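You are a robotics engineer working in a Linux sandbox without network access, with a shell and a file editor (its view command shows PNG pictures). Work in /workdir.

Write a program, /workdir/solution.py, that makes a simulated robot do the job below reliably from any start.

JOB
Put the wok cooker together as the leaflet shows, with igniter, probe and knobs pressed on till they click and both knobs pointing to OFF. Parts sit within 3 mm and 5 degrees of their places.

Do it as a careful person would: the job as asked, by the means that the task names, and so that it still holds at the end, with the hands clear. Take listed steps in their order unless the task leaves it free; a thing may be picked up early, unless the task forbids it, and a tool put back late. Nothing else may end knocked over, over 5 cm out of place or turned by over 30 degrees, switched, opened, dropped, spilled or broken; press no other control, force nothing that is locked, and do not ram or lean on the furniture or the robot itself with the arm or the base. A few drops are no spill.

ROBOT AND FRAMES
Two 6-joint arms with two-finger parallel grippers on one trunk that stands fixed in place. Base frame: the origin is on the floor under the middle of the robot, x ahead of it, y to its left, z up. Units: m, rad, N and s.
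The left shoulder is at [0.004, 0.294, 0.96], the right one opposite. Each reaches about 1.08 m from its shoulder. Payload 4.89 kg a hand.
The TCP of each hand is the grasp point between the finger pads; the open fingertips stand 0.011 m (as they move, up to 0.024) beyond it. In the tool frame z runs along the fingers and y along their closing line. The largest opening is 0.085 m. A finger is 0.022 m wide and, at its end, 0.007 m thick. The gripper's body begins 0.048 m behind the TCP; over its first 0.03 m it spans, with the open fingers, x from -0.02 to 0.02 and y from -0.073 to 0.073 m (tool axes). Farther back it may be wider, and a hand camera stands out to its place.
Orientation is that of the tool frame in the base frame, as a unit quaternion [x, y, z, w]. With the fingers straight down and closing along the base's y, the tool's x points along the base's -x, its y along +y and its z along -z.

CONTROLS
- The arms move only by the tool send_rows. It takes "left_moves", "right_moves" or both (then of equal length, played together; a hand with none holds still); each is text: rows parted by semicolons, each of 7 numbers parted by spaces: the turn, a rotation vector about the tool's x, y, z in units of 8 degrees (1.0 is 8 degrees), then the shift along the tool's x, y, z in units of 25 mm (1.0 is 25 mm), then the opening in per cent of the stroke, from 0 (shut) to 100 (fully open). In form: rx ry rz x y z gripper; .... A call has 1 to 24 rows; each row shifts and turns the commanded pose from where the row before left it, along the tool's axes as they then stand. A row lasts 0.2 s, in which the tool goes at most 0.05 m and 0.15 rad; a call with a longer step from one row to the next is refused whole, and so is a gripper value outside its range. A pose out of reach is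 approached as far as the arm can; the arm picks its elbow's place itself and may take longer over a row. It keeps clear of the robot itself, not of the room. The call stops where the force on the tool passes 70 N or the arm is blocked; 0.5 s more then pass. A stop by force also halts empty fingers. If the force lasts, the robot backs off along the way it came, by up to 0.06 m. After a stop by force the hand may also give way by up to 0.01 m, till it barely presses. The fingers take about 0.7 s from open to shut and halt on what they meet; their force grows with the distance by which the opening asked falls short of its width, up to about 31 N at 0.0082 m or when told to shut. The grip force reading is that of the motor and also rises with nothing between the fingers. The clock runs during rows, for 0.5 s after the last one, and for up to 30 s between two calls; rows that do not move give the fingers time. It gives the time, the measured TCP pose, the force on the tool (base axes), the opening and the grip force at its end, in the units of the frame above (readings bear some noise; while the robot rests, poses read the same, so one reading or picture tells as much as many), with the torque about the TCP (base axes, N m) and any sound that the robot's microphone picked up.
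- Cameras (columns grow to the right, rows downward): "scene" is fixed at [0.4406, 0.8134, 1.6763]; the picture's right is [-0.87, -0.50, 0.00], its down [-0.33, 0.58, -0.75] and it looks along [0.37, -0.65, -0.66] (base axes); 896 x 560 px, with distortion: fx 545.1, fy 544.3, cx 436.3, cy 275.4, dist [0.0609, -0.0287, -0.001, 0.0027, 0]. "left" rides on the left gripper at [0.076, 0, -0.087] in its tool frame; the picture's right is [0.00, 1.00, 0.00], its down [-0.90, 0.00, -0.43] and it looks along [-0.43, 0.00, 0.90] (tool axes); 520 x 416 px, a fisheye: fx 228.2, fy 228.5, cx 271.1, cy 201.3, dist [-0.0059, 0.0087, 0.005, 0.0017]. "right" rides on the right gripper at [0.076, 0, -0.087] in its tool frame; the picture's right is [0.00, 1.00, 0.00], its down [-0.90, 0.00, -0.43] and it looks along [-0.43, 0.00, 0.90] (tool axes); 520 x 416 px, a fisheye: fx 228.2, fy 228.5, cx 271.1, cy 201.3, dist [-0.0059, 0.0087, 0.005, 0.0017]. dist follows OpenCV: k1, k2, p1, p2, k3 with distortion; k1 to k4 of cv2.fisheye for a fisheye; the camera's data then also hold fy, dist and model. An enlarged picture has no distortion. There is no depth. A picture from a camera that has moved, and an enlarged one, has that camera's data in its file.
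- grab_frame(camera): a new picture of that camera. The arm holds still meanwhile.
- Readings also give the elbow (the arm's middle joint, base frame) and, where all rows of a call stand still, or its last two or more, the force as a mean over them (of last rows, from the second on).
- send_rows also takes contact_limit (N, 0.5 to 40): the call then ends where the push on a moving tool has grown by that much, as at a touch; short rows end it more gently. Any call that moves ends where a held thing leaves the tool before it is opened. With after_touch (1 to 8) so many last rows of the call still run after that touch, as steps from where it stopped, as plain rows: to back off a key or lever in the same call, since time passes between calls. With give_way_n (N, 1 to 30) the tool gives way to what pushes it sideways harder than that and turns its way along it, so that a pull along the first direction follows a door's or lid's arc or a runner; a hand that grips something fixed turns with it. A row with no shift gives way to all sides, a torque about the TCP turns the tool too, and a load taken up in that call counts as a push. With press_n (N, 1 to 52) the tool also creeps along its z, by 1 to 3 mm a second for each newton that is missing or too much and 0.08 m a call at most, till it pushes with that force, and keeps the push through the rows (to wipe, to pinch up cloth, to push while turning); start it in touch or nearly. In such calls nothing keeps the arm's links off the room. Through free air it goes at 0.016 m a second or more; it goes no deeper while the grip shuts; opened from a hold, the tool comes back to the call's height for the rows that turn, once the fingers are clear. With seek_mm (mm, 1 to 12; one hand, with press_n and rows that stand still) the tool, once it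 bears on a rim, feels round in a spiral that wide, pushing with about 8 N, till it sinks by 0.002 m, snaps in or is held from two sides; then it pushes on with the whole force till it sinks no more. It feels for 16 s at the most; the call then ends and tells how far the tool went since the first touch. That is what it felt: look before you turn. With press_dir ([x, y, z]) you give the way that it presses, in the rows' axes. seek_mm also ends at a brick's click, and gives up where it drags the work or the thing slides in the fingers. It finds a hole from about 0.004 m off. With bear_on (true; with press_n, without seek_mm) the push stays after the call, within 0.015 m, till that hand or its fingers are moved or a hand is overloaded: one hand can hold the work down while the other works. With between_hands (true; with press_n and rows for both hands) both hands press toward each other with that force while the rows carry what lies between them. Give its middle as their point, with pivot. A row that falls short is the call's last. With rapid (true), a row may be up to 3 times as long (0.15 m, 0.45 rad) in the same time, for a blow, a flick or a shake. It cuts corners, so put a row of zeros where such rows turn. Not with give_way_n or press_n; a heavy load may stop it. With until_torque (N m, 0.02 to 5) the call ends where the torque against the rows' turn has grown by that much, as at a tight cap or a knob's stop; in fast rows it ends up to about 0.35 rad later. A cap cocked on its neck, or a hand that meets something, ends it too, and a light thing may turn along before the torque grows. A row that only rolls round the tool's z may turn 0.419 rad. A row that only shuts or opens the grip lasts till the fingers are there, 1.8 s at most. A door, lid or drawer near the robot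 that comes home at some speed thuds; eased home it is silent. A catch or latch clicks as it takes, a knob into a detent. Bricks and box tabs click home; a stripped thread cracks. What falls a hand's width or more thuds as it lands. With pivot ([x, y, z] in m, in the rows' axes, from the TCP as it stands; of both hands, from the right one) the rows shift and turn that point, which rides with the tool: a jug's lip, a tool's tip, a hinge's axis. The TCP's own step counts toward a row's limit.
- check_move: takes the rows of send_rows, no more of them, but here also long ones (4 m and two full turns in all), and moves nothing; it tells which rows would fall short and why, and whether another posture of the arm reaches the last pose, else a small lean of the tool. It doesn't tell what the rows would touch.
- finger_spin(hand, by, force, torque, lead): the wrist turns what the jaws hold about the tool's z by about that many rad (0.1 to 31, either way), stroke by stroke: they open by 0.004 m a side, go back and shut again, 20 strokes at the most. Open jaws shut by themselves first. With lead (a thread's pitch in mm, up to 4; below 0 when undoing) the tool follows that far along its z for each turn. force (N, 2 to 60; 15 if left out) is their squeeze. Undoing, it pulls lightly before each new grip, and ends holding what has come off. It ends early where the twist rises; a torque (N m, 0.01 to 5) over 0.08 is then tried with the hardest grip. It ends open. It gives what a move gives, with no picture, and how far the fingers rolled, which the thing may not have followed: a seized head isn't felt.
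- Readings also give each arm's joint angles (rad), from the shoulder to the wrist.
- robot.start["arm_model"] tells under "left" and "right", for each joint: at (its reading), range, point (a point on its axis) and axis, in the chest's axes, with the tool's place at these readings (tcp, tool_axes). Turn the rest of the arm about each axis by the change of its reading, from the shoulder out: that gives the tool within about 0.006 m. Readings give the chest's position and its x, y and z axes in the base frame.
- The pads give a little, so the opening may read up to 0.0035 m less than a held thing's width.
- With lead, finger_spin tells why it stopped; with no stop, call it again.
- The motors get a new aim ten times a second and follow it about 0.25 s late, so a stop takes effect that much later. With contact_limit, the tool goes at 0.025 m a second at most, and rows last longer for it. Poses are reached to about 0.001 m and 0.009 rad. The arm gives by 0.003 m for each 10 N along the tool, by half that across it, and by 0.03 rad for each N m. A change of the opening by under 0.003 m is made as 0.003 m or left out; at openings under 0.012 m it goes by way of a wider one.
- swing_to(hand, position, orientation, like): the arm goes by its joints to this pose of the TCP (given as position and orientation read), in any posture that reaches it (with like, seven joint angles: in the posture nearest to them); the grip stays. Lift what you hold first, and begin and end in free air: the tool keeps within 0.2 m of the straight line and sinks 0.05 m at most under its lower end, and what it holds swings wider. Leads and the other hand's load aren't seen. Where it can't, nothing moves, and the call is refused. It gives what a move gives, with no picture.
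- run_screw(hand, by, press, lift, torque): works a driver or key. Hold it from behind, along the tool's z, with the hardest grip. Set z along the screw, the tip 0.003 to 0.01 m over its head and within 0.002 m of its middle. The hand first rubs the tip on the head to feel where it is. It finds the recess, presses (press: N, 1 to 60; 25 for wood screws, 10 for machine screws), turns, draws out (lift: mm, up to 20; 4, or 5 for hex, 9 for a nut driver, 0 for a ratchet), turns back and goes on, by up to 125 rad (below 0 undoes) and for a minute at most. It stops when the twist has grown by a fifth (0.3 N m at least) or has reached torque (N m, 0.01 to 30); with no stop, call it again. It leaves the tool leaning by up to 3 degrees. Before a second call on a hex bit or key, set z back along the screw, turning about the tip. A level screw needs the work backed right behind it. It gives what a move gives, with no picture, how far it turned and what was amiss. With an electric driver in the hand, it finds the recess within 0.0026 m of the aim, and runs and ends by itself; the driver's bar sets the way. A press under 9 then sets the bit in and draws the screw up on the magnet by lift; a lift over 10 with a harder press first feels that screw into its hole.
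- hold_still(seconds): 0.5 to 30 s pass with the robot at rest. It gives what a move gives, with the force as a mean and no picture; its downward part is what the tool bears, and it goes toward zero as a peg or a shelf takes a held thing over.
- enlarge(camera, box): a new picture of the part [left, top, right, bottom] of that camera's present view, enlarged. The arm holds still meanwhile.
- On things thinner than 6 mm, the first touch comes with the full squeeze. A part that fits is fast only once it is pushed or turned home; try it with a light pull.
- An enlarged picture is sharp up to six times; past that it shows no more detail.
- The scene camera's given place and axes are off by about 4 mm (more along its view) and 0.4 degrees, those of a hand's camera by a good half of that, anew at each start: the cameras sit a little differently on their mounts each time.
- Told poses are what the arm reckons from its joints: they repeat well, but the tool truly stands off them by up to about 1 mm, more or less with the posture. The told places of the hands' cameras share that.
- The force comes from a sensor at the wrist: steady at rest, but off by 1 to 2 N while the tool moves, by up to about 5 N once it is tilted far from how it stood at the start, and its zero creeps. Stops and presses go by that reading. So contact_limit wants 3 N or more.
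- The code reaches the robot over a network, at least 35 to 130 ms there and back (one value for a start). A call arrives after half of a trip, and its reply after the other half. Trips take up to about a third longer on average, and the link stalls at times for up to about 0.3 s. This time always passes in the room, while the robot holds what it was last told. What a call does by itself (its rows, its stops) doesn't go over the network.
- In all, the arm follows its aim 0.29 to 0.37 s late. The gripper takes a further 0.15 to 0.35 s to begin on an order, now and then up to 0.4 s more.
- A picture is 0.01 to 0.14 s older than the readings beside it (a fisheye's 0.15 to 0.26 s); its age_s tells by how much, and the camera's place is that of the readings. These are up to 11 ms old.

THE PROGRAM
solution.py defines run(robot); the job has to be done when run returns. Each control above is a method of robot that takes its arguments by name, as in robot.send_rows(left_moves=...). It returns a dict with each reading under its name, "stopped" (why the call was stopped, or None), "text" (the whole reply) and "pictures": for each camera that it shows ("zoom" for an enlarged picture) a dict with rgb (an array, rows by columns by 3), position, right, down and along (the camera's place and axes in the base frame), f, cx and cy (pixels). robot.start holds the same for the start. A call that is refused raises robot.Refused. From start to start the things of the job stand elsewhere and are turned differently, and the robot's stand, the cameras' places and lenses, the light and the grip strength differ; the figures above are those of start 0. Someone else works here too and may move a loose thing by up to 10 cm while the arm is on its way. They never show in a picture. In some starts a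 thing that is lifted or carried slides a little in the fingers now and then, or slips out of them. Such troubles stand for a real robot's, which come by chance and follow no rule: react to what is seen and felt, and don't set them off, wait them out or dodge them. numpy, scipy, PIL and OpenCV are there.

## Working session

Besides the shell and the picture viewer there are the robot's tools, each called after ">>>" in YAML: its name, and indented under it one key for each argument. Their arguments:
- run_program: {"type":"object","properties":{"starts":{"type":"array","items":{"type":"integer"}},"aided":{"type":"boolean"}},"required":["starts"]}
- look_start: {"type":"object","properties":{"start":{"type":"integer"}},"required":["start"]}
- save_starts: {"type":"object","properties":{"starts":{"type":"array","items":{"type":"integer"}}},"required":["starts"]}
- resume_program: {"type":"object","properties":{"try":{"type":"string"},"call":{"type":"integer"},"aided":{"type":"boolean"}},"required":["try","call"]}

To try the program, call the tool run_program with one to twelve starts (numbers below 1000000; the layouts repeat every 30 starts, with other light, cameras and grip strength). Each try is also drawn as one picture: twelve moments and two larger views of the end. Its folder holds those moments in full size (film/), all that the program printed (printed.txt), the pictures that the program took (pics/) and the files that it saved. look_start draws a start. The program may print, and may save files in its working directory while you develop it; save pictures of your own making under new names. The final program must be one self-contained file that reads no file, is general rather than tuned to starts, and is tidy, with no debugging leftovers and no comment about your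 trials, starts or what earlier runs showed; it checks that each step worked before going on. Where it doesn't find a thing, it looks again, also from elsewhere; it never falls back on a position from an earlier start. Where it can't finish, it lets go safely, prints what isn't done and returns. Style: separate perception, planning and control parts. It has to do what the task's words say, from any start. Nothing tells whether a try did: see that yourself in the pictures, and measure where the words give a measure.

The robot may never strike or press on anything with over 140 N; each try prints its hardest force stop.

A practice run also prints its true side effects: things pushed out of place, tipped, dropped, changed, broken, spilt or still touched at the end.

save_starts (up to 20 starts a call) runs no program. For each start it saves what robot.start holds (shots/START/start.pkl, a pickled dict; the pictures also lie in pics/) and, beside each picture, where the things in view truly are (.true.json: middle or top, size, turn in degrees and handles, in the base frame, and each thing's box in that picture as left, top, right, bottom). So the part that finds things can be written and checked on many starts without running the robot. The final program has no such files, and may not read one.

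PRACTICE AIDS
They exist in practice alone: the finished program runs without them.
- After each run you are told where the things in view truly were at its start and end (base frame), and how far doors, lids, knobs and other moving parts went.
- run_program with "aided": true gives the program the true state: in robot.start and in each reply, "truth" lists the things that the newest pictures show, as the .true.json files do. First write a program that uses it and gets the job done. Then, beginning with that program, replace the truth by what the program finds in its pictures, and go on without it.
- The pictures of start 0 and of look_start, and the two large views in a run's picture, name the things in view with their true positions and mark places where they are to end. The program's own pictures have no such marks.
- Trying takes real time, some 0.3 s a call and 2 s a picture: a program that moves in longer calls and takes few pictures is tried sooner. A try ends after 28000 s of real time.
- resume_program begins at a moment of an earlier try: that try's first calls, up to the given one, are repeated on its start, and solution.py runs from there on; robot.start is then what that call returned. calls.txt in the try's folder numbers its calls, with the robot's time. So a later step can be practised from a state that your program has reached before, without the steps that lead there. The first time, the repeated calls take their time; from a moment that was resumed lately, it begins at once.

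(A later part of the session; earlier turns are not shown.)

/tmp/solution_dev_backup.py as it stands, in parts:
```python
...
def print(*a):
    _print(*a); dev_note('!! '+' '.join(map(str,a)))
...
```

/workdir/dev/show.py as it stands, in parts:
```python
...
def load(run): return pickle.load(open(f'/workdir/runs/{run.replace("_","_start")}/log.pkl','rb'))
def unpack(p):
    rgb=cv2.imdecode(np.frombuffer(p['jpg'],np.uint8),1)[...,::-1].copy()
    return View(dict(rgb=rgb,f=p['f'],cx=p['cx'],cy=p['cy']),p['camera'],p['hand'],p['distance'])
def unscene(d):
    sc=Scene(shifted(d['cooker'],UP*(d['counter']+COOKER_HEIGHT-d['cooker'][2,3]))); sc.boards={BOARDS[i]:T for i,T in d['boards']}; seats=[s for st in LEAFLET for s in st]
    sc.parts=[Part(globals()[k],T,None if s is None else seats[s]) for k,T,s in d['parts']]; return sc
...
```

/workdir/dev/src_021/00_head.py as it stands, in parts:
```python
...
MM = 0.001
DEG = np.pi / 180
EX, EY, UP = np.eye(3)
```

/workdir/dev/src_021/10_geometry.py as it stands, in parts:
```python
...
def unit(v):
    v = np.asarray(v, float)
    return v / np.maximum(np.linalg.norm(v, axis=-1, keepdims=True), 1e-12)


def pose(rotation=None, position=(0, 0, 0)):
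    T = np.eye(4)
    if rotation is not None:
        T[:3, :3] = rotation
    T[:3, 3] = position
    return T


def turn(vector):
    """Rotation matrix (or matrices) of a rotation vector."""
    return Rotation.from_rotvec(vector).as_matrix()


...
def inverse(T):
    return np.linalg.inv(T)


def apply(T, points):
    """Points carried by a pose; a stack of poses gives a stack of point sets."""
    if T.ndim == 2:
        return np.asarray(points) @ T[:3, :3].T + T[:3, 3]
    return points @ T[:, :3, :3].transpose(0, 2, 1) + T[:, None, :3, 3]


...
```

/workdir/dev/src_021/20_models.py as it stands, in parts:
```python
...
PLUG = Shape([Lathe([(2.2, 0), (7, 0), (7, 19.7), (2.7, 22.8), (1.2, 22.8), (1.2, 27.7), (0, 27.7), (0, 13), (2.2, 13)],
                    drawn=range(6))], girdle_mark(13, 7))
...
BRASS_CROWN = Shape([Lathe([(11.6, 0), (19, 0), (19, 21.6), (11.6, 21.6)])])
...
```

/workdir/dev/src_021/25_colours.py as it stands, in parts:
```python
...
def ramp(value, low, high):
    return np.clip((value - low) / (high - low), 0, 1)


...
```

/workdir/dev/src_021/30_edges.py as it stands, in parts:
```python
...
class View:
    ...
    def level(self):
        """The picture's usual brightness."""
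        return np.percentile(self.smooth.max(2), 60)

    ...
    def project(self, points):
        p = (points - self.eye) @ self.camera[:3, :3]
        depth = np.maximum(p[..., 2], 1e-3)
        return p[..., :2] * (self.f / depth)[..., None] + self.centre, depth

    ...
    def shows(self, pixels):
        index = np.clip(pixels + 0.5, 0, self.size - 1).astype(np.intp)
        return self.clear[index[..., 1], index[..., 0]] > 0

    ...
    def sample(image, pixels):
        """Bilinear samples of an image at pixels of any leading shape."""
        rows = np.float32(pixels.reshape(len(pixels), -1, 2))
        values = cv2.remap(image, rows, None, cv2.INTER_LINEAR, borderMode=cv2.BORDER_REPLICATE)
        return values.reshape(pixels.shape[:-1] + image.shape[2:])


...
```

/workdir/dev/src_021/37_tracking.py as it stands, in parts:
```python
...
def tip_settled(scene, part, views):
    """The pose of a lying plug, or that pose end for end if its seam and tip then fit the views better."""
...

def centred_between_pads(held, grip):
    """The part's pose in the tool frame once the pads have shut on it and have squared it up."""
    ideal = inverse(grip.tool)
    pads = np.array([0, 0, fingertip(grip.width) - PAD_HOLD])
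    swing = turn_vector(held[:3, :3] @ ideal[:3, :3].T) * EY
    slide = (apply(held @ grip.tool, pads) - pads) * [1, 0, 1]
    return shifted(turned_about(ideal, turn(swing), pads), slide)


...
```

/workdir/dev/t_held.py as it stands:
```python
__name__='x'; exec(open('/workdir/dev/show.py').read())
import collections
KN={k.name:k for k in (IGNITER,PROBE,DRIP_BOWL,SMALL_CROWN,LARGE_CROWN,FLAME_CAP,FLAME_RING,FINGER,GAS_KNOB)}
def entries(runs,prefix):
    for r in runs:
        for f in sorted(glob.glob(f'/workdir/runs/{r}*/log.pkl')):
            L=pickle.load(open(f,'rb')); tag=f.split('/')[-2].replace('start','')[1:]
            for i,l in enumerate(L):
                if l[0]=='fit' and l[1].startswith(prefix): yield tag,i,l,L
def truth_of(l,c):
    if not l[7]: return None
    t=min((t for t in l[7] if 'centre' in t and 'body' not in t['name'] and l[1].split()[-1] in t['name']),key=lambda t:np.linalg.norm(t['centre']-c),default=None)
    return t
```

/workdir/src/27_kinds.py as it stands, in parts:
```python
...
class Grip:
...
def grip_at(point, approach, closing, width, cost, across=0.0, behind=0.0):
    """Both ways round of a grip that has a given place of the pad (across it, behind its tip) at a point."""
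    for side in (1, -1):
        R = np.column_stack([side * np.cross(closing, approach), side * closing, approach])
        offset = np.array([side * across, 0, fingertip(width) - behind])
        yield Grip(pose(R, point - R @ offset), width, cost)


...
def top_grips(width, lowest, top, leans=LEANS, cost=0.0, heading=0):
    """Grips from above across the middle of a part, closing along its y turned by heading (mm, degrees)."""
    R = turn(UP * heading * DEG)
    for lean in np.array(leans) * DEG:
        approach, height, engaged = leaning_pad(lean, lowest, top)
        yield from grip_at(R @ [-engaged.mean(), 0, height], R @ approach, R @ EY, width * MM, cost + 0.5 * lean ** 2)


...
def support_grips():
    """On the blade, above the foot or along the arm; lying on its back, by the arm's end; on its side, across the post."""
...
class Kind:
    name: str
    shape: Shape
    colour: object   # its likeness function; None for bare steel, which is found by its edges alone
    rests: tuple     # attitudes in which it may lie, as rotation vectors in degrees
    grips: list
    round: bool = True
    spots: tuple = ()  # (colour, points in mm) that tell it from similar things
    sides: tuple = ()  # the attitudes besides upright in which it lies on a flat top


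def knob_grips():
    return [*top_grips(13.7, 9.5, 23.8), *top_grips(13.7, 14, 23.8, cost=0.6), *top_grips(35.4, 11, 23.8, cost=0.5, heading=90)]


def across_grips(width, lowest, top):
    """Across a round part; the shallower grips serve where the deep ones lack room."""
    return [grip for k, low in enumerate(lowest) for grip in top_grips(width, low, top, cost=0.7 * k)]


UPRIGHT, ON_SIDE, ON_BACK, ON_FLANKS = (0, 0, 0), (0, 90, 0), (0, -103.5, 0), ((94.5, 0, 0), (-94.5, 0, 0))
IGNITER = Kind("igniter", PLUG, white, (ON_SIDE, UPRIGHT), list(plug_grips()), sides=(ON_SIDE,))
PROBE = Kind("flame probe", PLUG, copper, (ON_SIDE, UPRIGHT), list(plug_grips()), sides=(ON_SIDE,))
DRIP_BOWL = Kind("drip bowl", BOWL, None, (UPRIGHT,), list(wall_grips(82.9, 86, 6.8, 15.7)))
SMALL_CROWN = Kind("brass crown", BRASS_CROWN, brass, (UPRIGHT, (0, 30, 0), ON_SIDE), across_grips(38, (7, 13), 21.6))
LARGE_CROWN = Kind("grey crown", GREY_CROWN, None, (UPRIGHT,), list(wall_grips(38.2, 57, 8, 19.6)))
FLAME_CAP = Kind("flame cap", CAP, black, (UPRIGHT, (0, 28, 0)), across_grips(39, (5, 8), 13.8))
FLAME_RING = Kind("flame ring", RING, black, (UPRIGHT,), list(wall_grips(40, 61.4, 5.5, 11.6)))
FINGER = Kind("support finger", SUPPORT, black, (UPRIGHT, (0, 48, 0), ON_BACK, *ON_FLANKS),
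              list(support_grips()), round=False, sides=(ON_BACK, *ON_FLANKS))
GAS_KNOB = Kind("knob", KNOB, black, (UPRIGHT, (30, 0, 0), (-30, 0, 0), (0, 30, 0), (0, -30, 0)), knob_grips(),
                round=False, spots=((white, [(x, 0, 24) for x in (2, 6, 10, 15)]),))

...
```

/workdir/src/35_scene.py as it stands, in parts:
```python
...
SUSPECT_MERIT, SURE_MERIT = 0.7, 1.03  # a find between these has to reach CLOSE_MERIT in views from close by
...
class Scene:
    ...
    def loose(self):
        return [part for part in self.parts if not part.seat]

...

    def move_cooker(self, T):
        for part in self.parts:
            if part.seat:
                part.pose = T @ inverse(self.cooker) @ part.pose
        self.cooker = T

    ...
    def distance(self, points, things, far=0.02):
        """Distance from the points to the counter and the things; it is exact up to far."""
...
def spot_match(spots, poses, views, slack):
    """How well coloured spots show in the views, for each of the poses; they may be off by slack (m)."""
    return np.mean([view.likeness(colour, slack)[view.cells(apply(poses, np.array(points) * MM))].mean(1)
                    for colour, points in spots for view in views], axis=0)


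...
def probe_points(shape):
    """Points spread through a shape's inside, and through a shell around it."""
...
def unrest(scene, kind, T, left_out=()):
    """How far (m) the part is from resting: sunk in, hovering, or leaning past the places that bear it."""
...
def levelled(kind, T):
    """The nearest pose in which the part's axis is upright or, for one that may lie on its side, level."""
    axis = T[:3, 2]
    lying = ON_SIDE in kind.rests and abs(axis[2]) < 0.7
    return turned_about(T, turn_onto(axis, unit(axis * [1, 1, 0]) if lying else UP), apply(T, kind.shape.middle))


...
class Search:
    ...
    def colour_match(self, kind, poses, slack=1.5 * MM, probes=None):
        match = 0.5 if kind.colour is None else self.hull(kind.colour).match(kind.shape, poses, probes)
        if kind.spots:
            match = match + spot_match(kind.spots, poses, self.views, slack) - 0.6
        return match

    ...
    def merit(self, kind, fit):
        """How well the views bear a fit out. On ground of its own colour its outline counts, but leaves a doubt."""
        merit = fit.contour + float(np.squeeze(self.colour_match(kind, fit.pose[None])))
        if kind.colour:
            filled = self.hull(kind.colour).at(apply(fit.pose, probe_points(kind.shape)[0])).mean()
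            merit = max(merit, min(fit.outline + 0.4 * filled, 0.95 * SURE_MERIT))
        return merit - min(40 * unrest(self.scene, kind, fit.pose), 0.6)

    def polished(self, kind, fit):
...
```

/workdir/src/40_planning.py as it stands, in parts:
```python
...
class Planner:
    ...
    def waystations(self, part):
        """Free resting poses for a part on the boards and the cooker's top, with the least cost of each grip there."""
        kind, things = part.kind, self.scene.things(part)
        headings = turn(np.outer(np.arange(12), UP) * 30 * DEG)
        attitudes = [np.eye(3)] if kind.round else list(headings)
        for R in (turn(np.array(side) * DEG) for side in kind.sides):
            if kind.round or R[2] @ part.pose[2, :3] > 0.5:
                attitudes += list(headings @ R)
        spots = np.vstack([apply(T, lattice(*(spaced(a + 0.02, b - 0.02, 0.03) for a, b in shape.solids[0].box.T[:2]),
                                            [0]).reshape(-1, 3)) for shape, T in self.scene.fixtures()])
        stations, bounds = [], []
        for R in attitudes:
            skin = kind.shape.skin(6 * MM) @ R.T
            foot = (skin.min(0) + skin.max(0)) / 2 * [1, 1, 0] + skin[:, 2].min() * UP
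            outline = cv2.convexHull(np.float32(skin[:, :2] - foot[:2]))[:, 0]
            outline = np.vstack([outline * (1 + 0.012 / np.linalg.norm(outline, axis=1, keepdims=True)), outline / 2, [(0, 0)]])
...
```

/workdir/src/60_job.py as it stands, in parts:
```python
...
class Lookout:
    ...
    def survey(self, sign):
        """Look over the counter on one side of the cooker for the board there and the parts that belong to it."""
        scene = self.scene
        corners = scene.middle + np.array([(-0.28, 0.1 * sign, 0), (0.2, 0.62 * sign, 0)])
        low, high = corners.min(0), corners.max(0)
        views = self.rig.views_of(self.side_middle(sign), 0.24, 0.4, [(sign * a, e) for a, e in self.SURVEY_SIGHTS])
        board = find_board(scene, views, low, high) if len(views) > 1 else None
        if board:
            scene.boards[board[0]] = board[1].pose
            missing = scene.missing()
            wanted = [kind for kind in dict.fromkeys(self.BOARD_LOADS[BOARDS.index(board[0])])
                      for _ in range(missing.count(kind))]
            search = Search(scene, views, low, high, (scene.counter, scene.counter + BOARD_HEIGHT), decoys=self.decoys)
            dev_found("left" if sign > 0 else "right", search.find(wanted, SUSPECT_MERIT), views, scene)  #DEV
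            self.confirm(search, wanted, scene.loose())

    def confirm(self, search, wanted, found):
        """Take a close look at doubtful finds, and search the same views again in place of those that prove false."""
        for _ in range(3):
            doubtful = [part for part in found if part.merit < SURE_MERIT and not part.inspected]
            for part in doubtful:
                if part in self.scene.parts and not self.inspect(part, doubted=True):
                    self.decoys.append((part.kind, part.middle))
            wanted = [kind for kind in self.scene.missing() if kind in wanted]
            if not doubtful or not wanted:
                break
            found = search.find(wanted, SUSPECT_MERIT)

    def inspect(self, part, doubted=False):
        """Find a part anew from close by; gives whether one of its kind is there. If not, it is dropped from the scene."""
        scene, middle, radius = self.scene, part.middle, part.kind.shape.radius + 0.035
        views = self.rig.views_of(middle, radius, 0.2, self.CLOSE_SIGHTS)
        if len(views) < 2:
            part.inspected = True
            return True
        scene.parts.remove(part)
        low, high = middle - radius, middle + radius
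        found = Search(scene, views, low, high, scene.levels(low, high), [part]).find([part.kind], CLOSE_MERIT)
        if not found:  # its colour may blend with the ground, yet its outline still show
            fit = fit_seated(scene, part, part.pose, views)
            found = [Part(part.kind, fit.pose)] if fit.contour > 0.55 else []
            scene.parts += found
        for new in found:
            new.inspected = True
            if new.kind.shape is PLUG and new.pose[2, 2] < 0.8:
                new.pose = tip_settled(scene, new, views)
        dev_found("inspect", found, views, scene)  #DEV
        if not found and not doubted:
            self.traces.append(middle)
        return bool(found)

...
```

View /tmp/m.png

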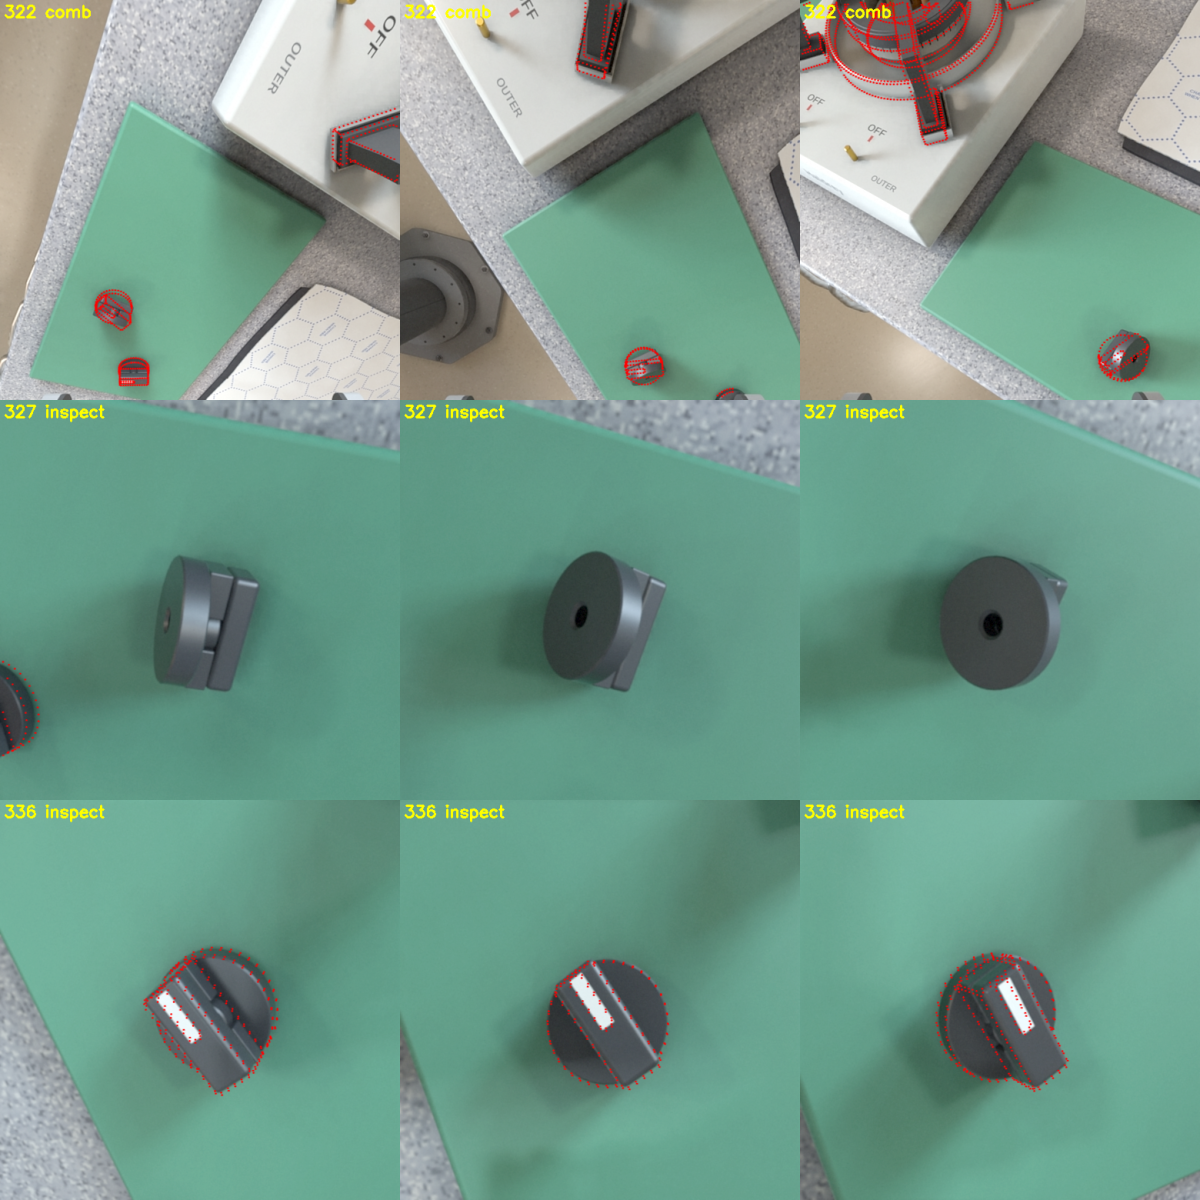

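```bash
cd /workdir; cat > /tmp/a.py <<'E'
import glob,re,pickle
n=0
for f in sorted(glob.glob('/workdir/runs/0[12]*/log.txt')):
    if f.split('/')[-2][:3] in('010','016','018','019','020'): continue
    n+=1
    T=open(f).read().splitlines(); last=''; seen=[]
    for i,l in enumerate(T):
        if '== ' in l and 'nudge' not in l: last=l.split('== ')[1].split(' cost')[0]
        if '!! Trouble' in l and ('left the' in l or 'met something' in l):
            nxt=[x for x in T[i:i+25] if re.search(r'(comb|inspect): \w',x)]
            print(f.split('/')[-2].replace('start',''),l[:6],last,'|',nxt[0].split(': ',1)[1][:60] if nxt else None)
print(n)
E
python3 /tmp/a.py
```

```text
012_11 [222]  brass crown left | None
012_4 [361]  brass crown left | crown 1.51 [0.766 0.207 0.922] t0
012_6 [254]  flame probe left | probe 1.12 [0.669 0.383 0.919] t90
013_0 [420]  support finger left | finger 1.55 [ 0.728 -0.195  0.943] t0
013_0 [456]  support finger left | finger 1.50 [ 0.774 -0.181  0.942] t0
013_6 [129]  igniter left | None
013_9 [198]  drip bowl left | bowl 1.11 [0.742 0.543 0.92 ] t0
013_9 [374]  support finger left | finger 1.43 [ 0.755 -0.229  0.92 ] t96
014_18 [376]  flame cap left | cap 1.51 [ 0.712 -0.259  0.919] t0
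014_20 [163]  drip bowl left | bowl 1.15 [0.896 0.507 0.919] t0
014_20 [296]  flame cap left | cap 1.58 [ 0.731 -0.235  0.92 ] t0
015_24 [402]  support finger left | finger 1.51 [ 0.683 -0.294  0.943] t0
015_25 [216]  brass crown left | crown 1.54 [0.739 0.329 0.922] t0
015_26 [360]  support finger right | finger 1.48 [ 0.578 -0.348  0.944] t0
015_26 [467]  knob right | knob 1.63 [ 0.567 -0.335  0.922] t0
017_1116 [120]  flame probe left | igniter 1.74 [0.674 0.383 0.92 ] t90
017_1178 [417]  support finger >> right | finger 0.95 [ 0.99  -0.171  0.911] t93
017_1178 [491]  support finger >> right | finger 1.58 [ 0.784 -0.211  0.919] t95
017_1337 [1240] support finger right | None
021_1051 [468]  support finger right | finger 1.59 [ 0.644 -0.3    0.944] t0
021_1147 [119]  flame probe >> left | probe 1.49 [0.633 0.368 0.919] t90
021_1147 [392]  support finger left | finger 1.54 [ 0.595 -0.084  0.945] t0
021_2012 [264]  flame ring right | ring 1.12 [ 0.701 -0.21   0.917] t0
021_2012 [312]  flame cap right | cap 1.54 [ 0.528 -0.278  0.92 ] t0
021_2043 [298]  flame cap left | cap 1.56 [ 0.713 -0.159  0.921] t0
021_2105 [217]  brass crown left | crown 1.27 [0.587 0.263 0.922] t0
021_2105 [374]  support finger right | finger 1.45 [ 0.625 -0.242  0.92 ] t95
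021_2173 [434]  support finger right | finger 0.98 [ 0.827 -0.017  1.007] t108
022_2173 [91] ! flame probe >> left | probe 1.32 [ 0.519 -0.164  0.917] t90
022_2173 [306]  brass crown left | crown 1.45 [0.688 0.235 0.922] t0
022_2173 [619]  knob left | knob 0.80 [ 0.555 -0.247  0.924] t9
022_3128 [312]  support finger left | finger 1.56 [ 0.726 -0.197  0.943] t0
022_3128 [502]  support finger left | finger 1.55 [ 0.781 -0.029  0.943] t0
022_3160 [547]  knob right | knob 1.66 [ 0.775 -0.094  0.923] t2
65
```

```bash
cd /workdir; grep -E "pick (brass|flame cap|grey|flame ring)|held (brass|flame cap)" runs/022_start2173/log.txt | cut -c1-60; python3 dev/show.py 022_2173 135r s400 c3; cp /tmp/m.png /tmp/m1.png;  python3 dev/show.py 022_3096 $(grep -E "inspect: flame cap" runs/022_start3096/log.txt | head -1 | sed -E 's/.*#([0-9]+) .*/\1r/') s400 c3; python3 -c "
import cv2,numpy as np
cv2.imwrite('/tmp/m.png',np.vstack([cv2.imread('/tmp/m1.png'),cv2.imread('/tmp/m.png')]))"
```

```text
[270] #137 pick grey crown: c0.71 s0.75 n315 mv[ 0.8  0.1 -0
[293] #150 pick brass crown: c0.65 s0.63 n258 mv[0.6 0.2 0. 
[319] #164 pick brass crown: c0.71 s0.67 n261 mv[ 0.6 -0.  -
[330] #170 held brass crown: c0.71 s0.74 n200 mv[ 0.9 -1.1  
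[353] #184 pick flame ring: c0.63 s0.56 n302 mv[-0.4  0.4 -0
[380] #198 pick flame cap: c0.83 s0.73 n157 mv[0.4 0.8 0.1] 
[392] #204 held flame cap: c0.81 s0.73 n123 mv[0.  0.  0.5] Traceback (most recent call last):
  File "/workdir/dev/show.py", line 26, in <module>
    mont(ims,min(cols,len(ims)),size)
    ~~~~^^^^^^^^^^^^^^^^^^^^^^^^^^^^^
  File "/workdir/dev/mont.py", line 5, in mont
    h=max(i.shape[0] for i in ims); w=max(i.shape[1] for i in ims)
ValueError: max() iterable argument is empty
```

```bash
cd /workdir; python3 dev/show.py 022_2173 135r 170r 198r 204r s400 c3
```

```text
(no output)
```

View /tmp/m.png

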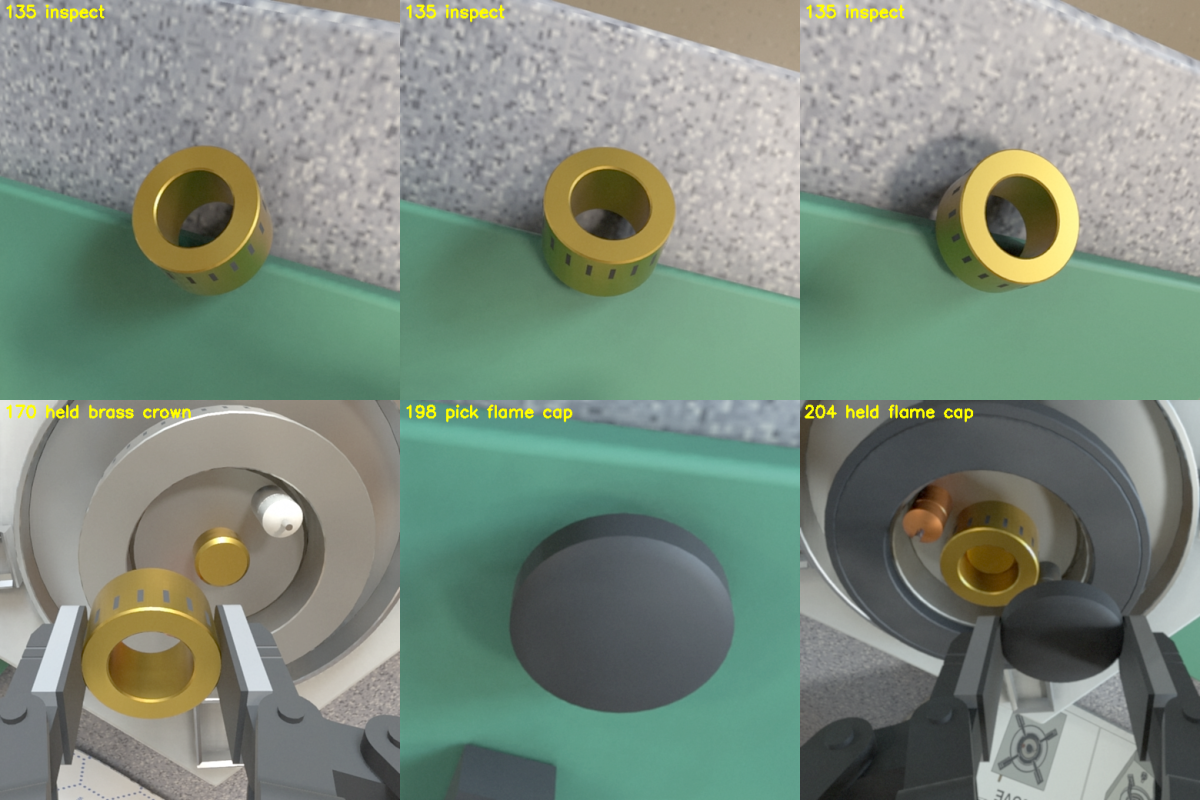

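```bash
cd /workdir; cat src/30_edges.py src/25_colours.py; cat dev/inject.py
```

```text
# ======================================================================================
# Perception: pictures and edge fitting
# ======================================================================================

def camera_pose(picture):
    axes = np.column_stack([picture["right"], picture["down"], picture["along"]])
    return pose(Rotation.from_matrix(axes).as_matrix(), picture["position"])


class View:
    """An undistorted picture with its camera's pose and the things that hide part of it."""

    def __init__(self, picture, camera, hand=None, distance=0.2):
        self.rgb = picture["rgb"]
        self.f, self.centre = picture["f"], np.array([picture["cx"], picture["cy"]], float)
        self.size = np.array(self.rgb.shape[1::-1])
        self.camera = camera
        self.hand = hand  # (tool pose, opening) of the gripper in the picture
        self.distance = distance  # to what is looked at
        self.maps = {}

    @property
    def eye(self):
        return self.camera[:3, 3]

    @cached_property
    def smooth(self):
        return cv2.GaussianBlur(self.rgb.astype(np.float32), (0, 0), 0.7)

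    @cached_property
    def level(self):
        """The picture's usual brightness."""
        return np.percentile(self.smooth.max(2), 60)

    def surroundings(self, image, operation, width):
        """The image with all that is narrower than width (m) closed or opened away."""
        size = int(np.clip(width * self.f / self.distance, 5, 301)) | 1
        return cv2.morphologyEx(cv2.medianBlur(image, 3), operation, np.ones((size, size), np.uint8))

    def likeness(self, colour, slack=0.0):
        """How much each pixel, or the best one within slack (m) of it, has the colour."""
        if (colour, slack) not in self.maps:
            size = int(2 * slack * self.f / self.distance) | 1
            self.maps[colour, slack] = (cv2.dilate(self.likeness(colour), np.ones((size, size), np.uint8)) * self.clear
                                        if slack else colour(self).astype(np.float32))
        return self.maps[colour, slack]

    def cells(self, points):
        """Rows and columns of the pixels nearest to the points."""
        index = np.clip(self.project(points)[0] + 0.5, 0, self.size - 1).astype(np.intp)
        return index[..., 1], index[..., 0]

    def edge_field(self, blur):
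        """Edge strength as a complex number whose angle is twice that of the gradient; blur is in metres."""
        if blur not in self.maps:
            image = np.log(self.smooth + 20)
            doubled = np.mean((cv2.Sobel(image, -1, 1, 0) + 1j * cv2.Sobel(image, -1, 0, 1)) ** 2, 2)
            doubled *= self.clear / (np.abs(doubled) + 0.15)
            sigma = max(blur * self.f / self.distance, 0.8)
            field = cv2.GaussianBlur(np.dstack([doubled.real, doubled.imag]).astype(np.float32), (0, 0), sigma)
            self.maps[blur] = field.view(np.complex64)[..., 0] * np.float32(np.hypot(1, sigma / 1.5))
        return self.maps[blur]

    def project(self, points):
        p = (points - self.eye) @ self.camera[:3, :3]
        depth = np.maximum(p[..., 2], 1e-3)
        return p[..., :2] * (self.f / depth)[..., None] + self.centre, depth

    @cached_property
    def clear(self):
        """1 where the gripper does not stand in the picture."""
        mask = np.ones(self.rgb.shape[:2], np.uint8)
        if self.hand is not None:
            tool, opening = self.hand
            for corners in finger_corners(opening):
                pixels = np.clip(self.project(apply(tool, corners))[0], -4000, 4000)
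                cv2.fillConvexPoly(mask, cv2.convexHull(np.int32(pixels.round())), 0)
        mask[[0, -1]], mask[:, [0, -1]] = 0, 0
        return cv2.erode(mask, np.ones((5, 5), np.uint8))

    def shows(self, pixels):
        index = np.clip(pixels + 0.5, 0, self.size - 1).astype(np.intp)
        return self.clear[index[..., 1], index[..., 0]] > 0

    @staticmethod
    def sample(image, pixels):
        """Bilinear samples of an image at pixels of any leading shape."""
        rows = np.float32(pixels.reshape(len(pixels), -1, 2))
        values = cv2.remap(image, rows, None, cv2.INTER_LINEAR, borderMode=cv2.BORDER_REPLICATE)
        return values.reshape(pixels.shape[:-1] + image.shape[2:])


@dataclass
class Traces:
    """A model's edge samples in one view, each with the likeliest picture edges across it."""
    points: np.ndarray     # base frame
    normals: np.ndarray    # in the picture, pointing off the model
    gain: np.ndarray       # pixels along the normal per metre of movement of the point
    scale: np.ndarray      # pixels per metre
    contour: np.ndarray
    offsets: np.ndarray    # pixels from the sample to each candidate edge
    strengths: np.ndarray  # 0 to 1
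    plain: np.ndarray      # the strengths with no regard to colour


def visible_edges(shape, T, view, step, blockers=()):
    """The model's edge samples that the view shows: points, tangents, outward directions, contour flags."""
    eye = apply(inverse(T), view.eye)
    points, tangents, outward, facing, contour = shape.edges(eye, step)
    index = np.flatnonzero(facing & view.shows(view.project(apply(T, points))[0]))
    starts = points[index] + outward[index] * 0.5 * MM + unit(eye - points[index]) * 0.5 * MM
    index = index[~shape.blocks(starts, eye)]
    for other, place in blockers:
        starts = apply(inverse(place) @ T, points[index] + unit(eye - points[index]) * 2.5 * MM)
        index = index[~other.blocks(starts, apply(inverse(place), view.eye))]
    R = T[:3, :3].T
    return apply(T, points[index]), tangents[index] @ R, outward[index] @ R, contour[index]


def trace_edges(shape, T, view, step, reach, blockers=(), colour=None):
    """Look for picture edges within reach (m) across the model's edges; a contour must leave the colour."""
    points, tangents, outward, contour = visible_edges(shape, T, view, step, blockers)
    if len(points) < 4:
        return None
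    pixels, depth = view.project(points)
    along = unit(view.project(points + tangents * 1e-4)[0] - pixels)
    normals = along[:, ::-1] * [1, -1]
    normals *= np.where(np.sum(normals * (view.project(points + outward * 1e-4)[0] - pixels), 1) < 0, -1, 1)[:, None]
    scale = view.f / depth
    in_camera = np.column_stack([normals, -np.sum(normals * (pixels - view.centre), 1) / view.f])
    gain = in_camera @ view.camera[:3, :3].T * scale[:, None]

    span = int(np.clip(reach * np.median(scale), 3, 60)) + 3
    across = np.arange(-span, span + 1)
    length = np.linspace(-1, 1, 5) * np.clip(0.4 * step * np.median(scale), 1.5, 4)
    grid = (pixels[:, None, None] + across[:, None, None] * normals[:, None, None]
            + length[:, None] * along[:, None, None])
    profile = view.sample(view.smooth, grid).mean(2)
    slope = np.linalg.norm(profile[:, 2:] - profile[:, :-2], axis=2)
    level = ndimage.uniform_filter1d(profile.mean(2), 5, axis=1)[:, 2:-2]
    before, here, after = slope[:, :-2], slope[:, 1:-1], slope[:, 2:]
    contrast = here / (level + 25)
    strength = np.where((here >= before) & (here > after), contrast ** 2 / (contrast ** 2 + 0.13 ** 2), 0)
    plain = strength = strength * view.shows(grid[:, 2:-2, 2])
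    if colour is not None:
        likeness = view.sample(view.likeness(colour), grid).mean(2)
        drop = likeness[:, :-4] - likeness[:, 4:]
        strength = plain * np.where(contour[:, None], np.clip(0.35 + 2 * drop, 0.1, 1), 0.6)
    place = across[2:-2] + 0.5 * (before - after) / np.minimum(before - 2 * here + after, -1e-6)
    best = np.argsort(-strength * np.exp(-0.5 * (across[2:-2] / span) ** 2), axis=1)[:, :4]
    return Traces(points, normals, gain, scale, contour,
                  *(np.take_along_axis(values, best, 1) for values in (place.clip(-span, span), strength, plain)))


def solve_traces(jacobian, offsets, strengths, widths, information, prior_offset):
    """Robust least squares for the parameter step that brings the samples onto picture edges."""
    step = np.zeros(jacobian.shape[1])
    for width in widths:
        residual = offsets - (jacobian @ step)[:, None]
        weight = strengths * np.exp(-0.5 * (residual / width[:, None]) ** 2)
        weight /= weight.sum(1, keepdims=True) + 0.15
        weight /= (3 * width[:, None]) ** 2
        normal = (jacobian.T * weight.sum(1)) @ jacobian + information
        step = np.linalg.solve(normal, jacobian.T @ np.sum(weight * offsets, 1) + information @ prior_offset)
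    return step


@dataclass
class Fit:
    pose: np.ndarray
    support: float = 0.0  # share of the visible model edges that lie on picture edges
    contour: float = 0.0  # the same for its contour alone
    outline: float = 0.0  # the same again, with no regard to colour
    count: int = 0  #DEV

    @property
    def quality(self):
        return self.support + self.contour


def fit_pose(shape, T, views, reaches, spread, prior=None, axes=np.eye(3), about=None, blockers=(), colour=None,
             density=90):
    """Refine a pose so that the shape's edges lie on the pictures' edges.

    reaches are the search widths of the rounds. spread gives the standard deviations (m, rad) of the prior pose,
    each one number or three along the axes, at the point about (the shape's middle if left out). Each view may
    slide a little, as arm poses are not exact.
    """
    prior, about = T if prior is None else prior, shape.middle if about is None else about
    step = round(float(np.clip(2 * np.pi * shape.radius / density, 1.2 * MM, 8 * MM)), 4)
    deviations = np.concatenate([np.broadcast_to(s, 3) for s in spread])
    slide_deviation = 0.45 * MM if len(views) > 1 else 1e-7
    information = np.diag(np.concatenate([deviations, np.full(2 * len(views), slide_deviation)]) ** -2.0)
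    slides = np.zeros(2 * len(views))
    for reach in reaches:
        middle = apply(T, about)
        rows = []
        for k, view in enumerate(views):
            traces = trace_edges(shape, T, view, step, reach, blockers, colour)
            if traces is not None:
                jacobian = np.zeros((len(traces.points), len(information)))
                jacobian[:, :3] = traces.gain @ axes
                jacobian[:, 3:6] = np.cross(traces.points - middle, traces.gain) @ axes
                jacobian[:, 6 + 2 * k:8 + 2 * k] = traces.normals * traces.scale[:, None]
                rows.append((jacobian, traces.offsets - (jacobian[:, 6:] @ slides)[:, None], traces.strengths,
                             traces.plain, traces.scale, traces.contour))
        if not rows:
            return Fit(T)
        jacobian, offsets, strengths, plain, scale, contour = (np.concatenate(column) for column in zip(*rows))
        widths = [np.maximum(reach * scale * share, 0.6) for share in (0.6, 0.6, 0.45, 0.35, 0.25, 0.2, 0.15, 0.15)]
        to_prior = np.concatenate([(apply(prior, about) - middle) @ axes,
                                   turn_vector(prior[:3, :3] @ T[:3, :3].T) @ axes, -slides])
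        change = solve_traces(jacobian, offsets, strengths, widths, information, to_prior)
        T = shifted(turned_about(T, turn(axes @ change[3:6]), middle), axes @ change[:3])
        slides += change[6:]
    miss = (offsets - (jacobian @ change)[:, None]) / np.maximum(0.3 * MM * scale, 0.8)[:, None]
    agreements = np.max([strengths, plain] * np.exp(-0.5 * miss ** 2), axis=2)
    return Fit(T, agreements[0].mean(), *agreements[:, contour].sum(1) / max(contour.sum(), 1), len(contour))  #DEV
    return Fit(T, agreements[0].mean(), *agreements[:, contour].sum(1) / max(contour.sum(), 1))


def calibrate_mount(picture, told_mount):
    """The camera's true pose on its hand, from a picture of the open fingers; None if they cannot be made out."""
    sights, view = open_hand_sights(), View(picture, told_mount)

    def fit_from(T, reaches):
        return fit_pose(sights, T, [view], np.array(reaches) * MM, (4 * MM, 0.005), np.eye(4), density=240)

    rough = [fit_from(pose(None, np.array(offset) * MM), (4, 2.5, 1.2))
             for offset in itertools.product((-4, 0, 4), (-2.5, 2.5), (-4, 0, 4))]
    best = fit_from(max(rough, key=lambda fit: fit.support).pose, (1, 0.7, 0.5))
    return inverse(best.pose) @ told_mount if best.support > 0.6 else None


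# ======================================================================================
# Perception: colours
# ======================================================================================

def ramp(value, low, high):
    return np.clip((value - low) / (high - low), 0, 1)


def lead(view, a, b):
    """By what share colour channel a leads channel b."""
    first, second = view.smooth[..., a], view.smooth[..., b]
    return (first - second) / (first + second + 20)


def green(view):
    return ramp(lead(view, 1, 0), 0.10, 0.18) * ramp(lead(view, 1, 2), 0.0, 0.05)


def copper(view):
    over_blue = lead(view, 0, 2)
    return ramp(over_blue, 0.1, 0.22) * ramp(lead(view, 0, 1) / over_blue.clip(0.05), 0.22, 0.32)


def brass(view):
    return ramp(lead(view, 1, 2), 0.15, 0.28) * ramp(lead(view, 1, 0), 0.2, 0.12) * ramp(lead(view, 0, 1), 0.22, 0.16)


def pale(view):
    return ramp(view.smooth.min(2) / view.smooth.max(2).clip(1), 0.6, 0.75) * ramp(view.smooth.min(2), 50, 90)


def white(view):
    value = view.smooth.min(2)
    contrast = value / (view.surroundings(value, cv2.MORPH_OPEN, 0.035) + 10)
    bright = value / min(view.level, 165) + 0.3 * ramp(contrast, 1.3, 1.7)
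    return ramp(bright, 0.75, 1.3) * (0.3 + 0.7 * ramp(contrast, 1.05, 1.45))


def black(view):
    value = view.smooth.max(2)
    around = view.surroundings(value, cv2.MORPH_CLOSE, 0.07)
    dark = ramp(value / view.level, 1.05, 0.65) * (0.55 + 0.45 * ramp(value / (around + 1), 0.9, 0.5))
    dark *= ramp(lead(view, 1, 0), 0.18, 0.1) * ramp(lead(view, 0, 2), 0.2, 0.1)
    return view.surroundings(dark, cv2.MORPH_CLOSE, 0.0075)


_fit_held=fit_held; _seen={}; _rng=np.random.default_rng(int(time.time()*1000)%100000+os.getpid())
def fit_held(kind,held,view):
    f=_fit_held(kind,held,view); _seen[kind]=_seen.get(kind,0)+1
    if _seen[kind] in ((1,3) if kind is FINGER else (1,)):
        d=turn(UP*_rng.uniform(0,6.3))@EX*_rng.uniform(3,6)*MM; dev_note(f'inject {(d*1000).round(1)}')
        f=Fit(shifted(f.pose,d),f.support,f.contour,f.outline,f.count)
    return f
```

```bash
cd /workdir; cat > /tmp/a.py <<'E'
exec(open('/workdir/dev/t_held.py').read())
L=load('022_2173'); l=L[135]; sc=unscene(l[3]); p=[q for q in sc.parts if q.kind is SMALL_CROWN][0]
items=[(p.pose,unpack(v)) for v in l[2]]+[(L[i][3],unpack(L[i][5][0])) for i in (150,164,170)]
th=np.arange(0,360,1.0)*DEG; zs=np.arange(21.6,0,-0.25)*MM
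ims=[]
for T,v in items:
    n=np.stack([np.cos(th),np.sin(th),0*th],1)
    P=apply(T,(19*MM*n[None]+zs[:,None,None]*UP).reshape(-1,3)).reshape(len(zs),-1,3)
    face=np.sum((n@T[:3,:3].T)*unit(v.eye-P[40]),1)
    im=v.sample(v.smooth,v.project(P)[0])*(face>0.15)[None,:,None]
    ims.append(im[...,::-1])
    lum=im[...,1]; w=np.clip(face-0.2,0,1)
    hp=lum-ndimage.gaussian_filter1d(lum,8,axis=1,mode='wrap')
    S=np.abs(np.fft.rfft(hp*w,axis=1))[:,10:30]; k=np.unravel_index(S.argmax(),S.shape); print(zs[k[0]],k[1]+10,face.max().round(2), zs[S[:,k[1]]>0.6*S.max()][[0,-1]])
cv2.imwrite('/tmp/m.png',cv2.resize(np.vstack(ims),None,fx=2,fy=1))
E
python3 /tmp/a.py
```

```text
0.01685 18 0.39 [0.01985 0.0146 ]
0.0176 17 0.45 [0.01935 0.0136 ]
0.01685 18 0.38 [0.01935 0.01385]Traceback (most recent call last):
  File "/tmp/a.py", line 14, in <module>
    S=np.abs(np.fft.rfft(hp*w,axis=1))[:,10:30]; k=np.unravel_index(S.argmax(),S.shape); print(zs[k[0]],k[1]+10,face.max().round(2), zs[S[:,k[1]]>0.6*S.max()][[0,-1]])
                                                                                                                                     ~~~~~~~~~~~~~~~~~~~~~~~~~^^^^^^^^
IndexError: index 0 is out of bounds for axis 0 with size 0
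```

```bash
cd /workdir; python3 - <<'E'
def sub(f,a,b):
    s=open(f).read(); assert s.count(a)==1,(f,a,s.count(a)); open(f,'w').write(s.replace(a,b))
K='src/27_kinds.py'
sub(K,"""    sides: tuple = ()  # the attitudes besides upright in which it lies on a flat top
""","""    sides: tuple = ()  # the attitudes besides upright in which it may be put down, on its way to being turned upright
""")
sub(K,"""def knob_grips():
    return [*top_grips(13.7, 9.5, 23.8), *top_grips(13.7, 14, 23.8, cost=0.6), *top_grips(35.4, 11, 23.8, cost=0.5, heading=90)]
""","""def knob_grips():
    \"\"\"On the bar; across the skirt for one that has tipped over.\"\"\"
    yield from (*top_grips(13.7, 9.5, 23.8), *top_grips(13.7, 14, 23.8, cost=0.6), *top_grips(35.4, 11, 23.8, cost=0.5, heading=90))
    for lean in np.arange(75, 286, 15) * DEG:
        yield from grip_at(4.5 * MM * UP, turn(EX * lean) @ -UP, EX, 38 * MM, 1.0, behind=7 * MM)
""")
sub(K,"""UPRIGHT, ON_SIDE, ON_BACK, ON_FLANKS = (0, 0, 0), (0, 90, 0), (0, -103.5, 0), ((94.5, 0, 0), (-94.5, 0, 0))
""","""def underside_grips(width, height, lowest, top):
    \"\"\"Slanting across a round part that lies upside down, so that the hand can then swing it over (mm).\"\"\"
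    flip = pose(turn(EX * np.pi), height * MM * UP)
    return [Grip(flip @ grip.tool, grip.width, 1.0) for grip in top_grips(width, lowest, top, (30, 40, 47, 54, 60))]


def both_ways(axis, degrees):
    return tuple(tuple(sign * degrees * axis) for sign in (1, -1))


UPRIGHT, ON_SIDE, UPSIDE_DOWN = (0, 0, 0), (0, 90, 0), (180, 0, 0)
SUPPORT_SIDES = ((0, -103.5, 0), *both_ways(EX, 94.5))
KNOB_SIDES = (*both_ways(EX, 126.7), *both_ways(EY, 94.6))
""")
sub(K,"""(UPRIGHT, (0, 30, 0), ON_SIDE), across_grips(38, (7, 13), 21.6))""","""(UPRIGHT, (0, 30, 0), ON_SIDE),
                   across_grips(38, (7, 13), 21.6) + underside_grips(38, 21.6, 5, 21.6), sides=(ON_SIDE, (0, 25, 0)))""")
sub(K,"""(UPRIGHT, (0, 28, 0)), across_grips(39, (5, 8), 13.8))""","""(UPRIGHT, (0, 28, 0), UPSIDE_DOWN),
                 across_grips(39, (5, 8), 13.8) + underside_grips(39, 16, 1.7, 9.2), sides=((0, 62, 0),))""")
sub(K,"""(UPRIGHT, (0, 48, 0), ON_BACK, *ON_FLANKS),
              list(support_grips()), round=False, sides=(ON_BACK, *ON_FLANKS))""","""(UPRIGHT, (0, 48, 0), *SUPPORT_SIDES), list(support_grips()),
              round=False, sides=SUPPORT_SIDES)""")
sub(K,"""(UPRIGHT, (30, 0, 0), (-30, 0, 0), (0, 30, 0), (0, -30, 0)), knob_grips(),
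                round=False, spots=((white, [(x, 0, 24) for x in (2, 6, 10, 15)]),))""","""(UPRIGHT, *both_ways(EX, 30), *both_ways(EY, 30), *KNOB_SIDES, UPSIDE_DOWN),
                list(knob_grips()), round=False, spots=((white, [(x, 0, 24) for x in (2, 6, 10, 15)]),),
                sides=(*KNOB_SIDES[:2], *both_ways(EX, 35), *both_ways(EY, 30)))""")
P='src/40_planning.py'
sub(P,"""            if kind.round or R[2] @ part.pose[2, :3] > 0.5:
""","""            if kind.shape is PLUG or part.pose[2, 2] < 0.5 and (kind.round or R[2] @ part.pose[2, :3] > -0.85):
""")
S='src/35_scene.py'
sub(S,"""    def move_cooker(self, T):
""","""    def occupied(self, kind, T):
        \"\"\"Whether a known part already fills much of the room that another would take up at pose T.\"\"\"
        inside = apply(T, probe_points(kind.shape)[0])
        return any(np.mean(part.kind.shape.distance(apply(inverse(part.pose), inside)) < 0) > 0.25 for part in self.parts)

    def move_cooker(self, T):
""")
sub(S,"""    \"\"\"The nearest pose in which the part's axis is upright or, for one that may lie on its side, level.\"\"\"
""","""    \"\"\"The nearest pose in which the part's axis is plumb or, for one that may lie on its side, level.\"\"\"
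""")
sub(S,"unit(axis * [1, 1, 0]) if lying else UP)","unit(axis * [1, 1, 0]) if lying else np.copysign(1, axis[2]) * UP)")
sub(S,"""        if kind.spots:
            match = match + spot_match(kind.spots, poses, self.views, slack) - 0.6
""","""        if kind.spots:  # they are on its top
            match = match + (spot_match(kind.spots, poses, self.views, slack) - 0.6) * (poses[:, 2, 2] > 0.3)
""")
sub(S,"""        return merit - min(40 * unrest(self.scene, kind, fit.pose), 0.6)
""","""        return merit - min(40 * unrest(self.scene, kind, fit.pose), 0.6) - self.scene.occupied(kind, fit.pose)
""")
T='src/37_tracking.py'
sub(T,"""def centred_between_pads(""","""def ports_show(T, views):
    \"\"\"How clearly the brass crown at pose T shows its row of 18 flame ports.\"\"\"
    angles = np.arange(0, 360, 2) * DEG
    normals = turn(np.outer(angles, UP)) @ EX
    points, total = apply(T, (19 * normals + 16.7 * UP) * MM), 0
    for view in views:
        pixels = view.project(points)[0]
        facing = ramp(np.sum(normals @ T[:3, :3].T * unit(view.eye - points), 1), 0.1, 0.4) * view.shows(pixels)
        shade = np.log(view.sample(view.smooth, pixels)[:, 0] + 20)
        total += abs(np.sum(facing * (shade - ndimage.uniform_filter1d(shade, 10, mode="wrap")) * np.exp(18j * angles)))
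    return total


def top_settled(part, views):
    \"\"\"The pose of the brass crown, or that pose upside down if its flame ports show at the other end.\"\"\"
    flipped = part.pose @ pose(turn(EX * np.pi), 2 * BRASS_CROWN.middle)
    return max(part.pose, flipped, key=lambda T: ports_show(T, views) + 0.3 * T[2, 2])


def centred_between_pads(""")
J='src/60_job.py'
sub(J,"""if fit.contour > 0.55 else []""","""if fit.contour > 0.55 and not scene.occupied(part.kind, fit.pose) else []""")
sub(J,"""                new.pose = tip_settled(scene, new, views)
""","""                new.pose = tip_settled(scene, new, views)
            elif new.kind is SMALL_CROWN:
                new.pose = top_settled(new, views)
""")
sub(J,"""            self.confirm(search, wanted, scene.loose())

    def confirm(self, search, wanted, found):
        \"\"\"Take a close look at doubtful finds, and search the same views again in place of those that prove false.\"\"\"
""","""            self.confirm(search, wanted, scene.loose(), SURE_MERIT)

    def confirm(self, search, wanted, found, sure=np.inf):
        \"\"\"Look closely at finds whose merit is not sure, and search the same views again for those that prove false.\"\"\"
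""")
sub(J,"part.merit < SURE_MERIT and not part.inspected","part.merit < sure and not part.inspected")
E
python3 dev/build.py; cat > /tmp/a.py <<'E'
exec(open('/workdir/dev/t_held.py').read())
F=pose(turn(EX*np.pi),2*BRASS_CROWN.middle); out=[]
for f in sorted(glob.glob('/workdir/runs/0[12][4-7 12]*/log.pkl')):
    if f.split('/')[-2][:3] not in('014','015','017','021','022'): continue
    L=pickle.load(open(f,'rb'))
    for i,l in enumerate(L):
        if l[0]=='found' and l[1]=='inspect':
            sc=unscene(l[3]); p=sc.parts[-1]
            if p.kind is SMALL_CROWN:
                vs=[unpack(v) for v in l[2]]; out.append(('I',f[14:28],i,round(ports_show(p.pose,vs),2),round(ports_show(p.pose@F,vs),2)))
        if l[0]=='fit' and l[1]=='pick brass crown':
            vs=[unpack(v) for v in l[5]]; out.append(('P',f[14:28],i,round(ports_show(l[3],vs),2),round(ports_show(l[3]@F,vs),2)))
print([o[3:] for o in out if o[0]=='I']); print([o[3:] for o in out if o[0]=='P'])
E
python3 /tmp/a.py | sed 's/np.float64//g; s/[()]//g'
```

```text
built 2533
[9.33, 0.22, 0.0, 0.0, 4.3, 0.1, 4.29, 0.08, 7.18, 0.44, 5.67, 0.44, 8.66, 0.09, 12.33, 0.23, 7.94, 0.2, 9.12, 0.11, 9.67, 0.17, 10.05, 0.16, 6.99, 0.27, 10.23, 0.28]
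[4.59, 0.02, 0.11, 0.01, 1.98, 0.05, 3.43, 0.09, 3.99, 0.02, 3.37, 0.07, 3.04, 0.01, 3.28, 0.08, 0.65, 0.04, 0.3, 0.06, 2.83, 0.08, 1.1, 0.08, 3.76, 0.08, 4.72, 0.14, 1.28, 0.1, 0.11, 0.0, 3.79, 0.12, 4.33, 0.18, 3.45, 0.08, 0.55, 0.12, 1.68, 0.06, 2.12, 0.09, 5.11, 0.12, 3.78, 0.21, 0.11, 0.01, 0.04, 0.0, 1.78, 0.11, 2.46, 0.11, 5.03, 0.16, 0.04, 0.01, 2.04, 0.06, 0.15, 0.01, 2.7, 0.26, 1.79, 0.13, 1.99, 0.2, 0.44, 0.02, 0.73, 0.08, 1.82, 0.2, 5.51, 0.17, 0.09, 0.01, 3.88, 0.05, 3.4, 0.1, 0.41, 0.12, 0.08, 0.01, 1.08, 0.07, 0.32, 0.02, 0.05, 0.04, 1.57, 0.06, 0.76, 0.02, 1.98, 0.09, 6.64, 0.06, 5.53, 0.21, 0.31, 0.03, 4.25, 0.07, 3.48, 0.08, 4.96, 0.15]
```

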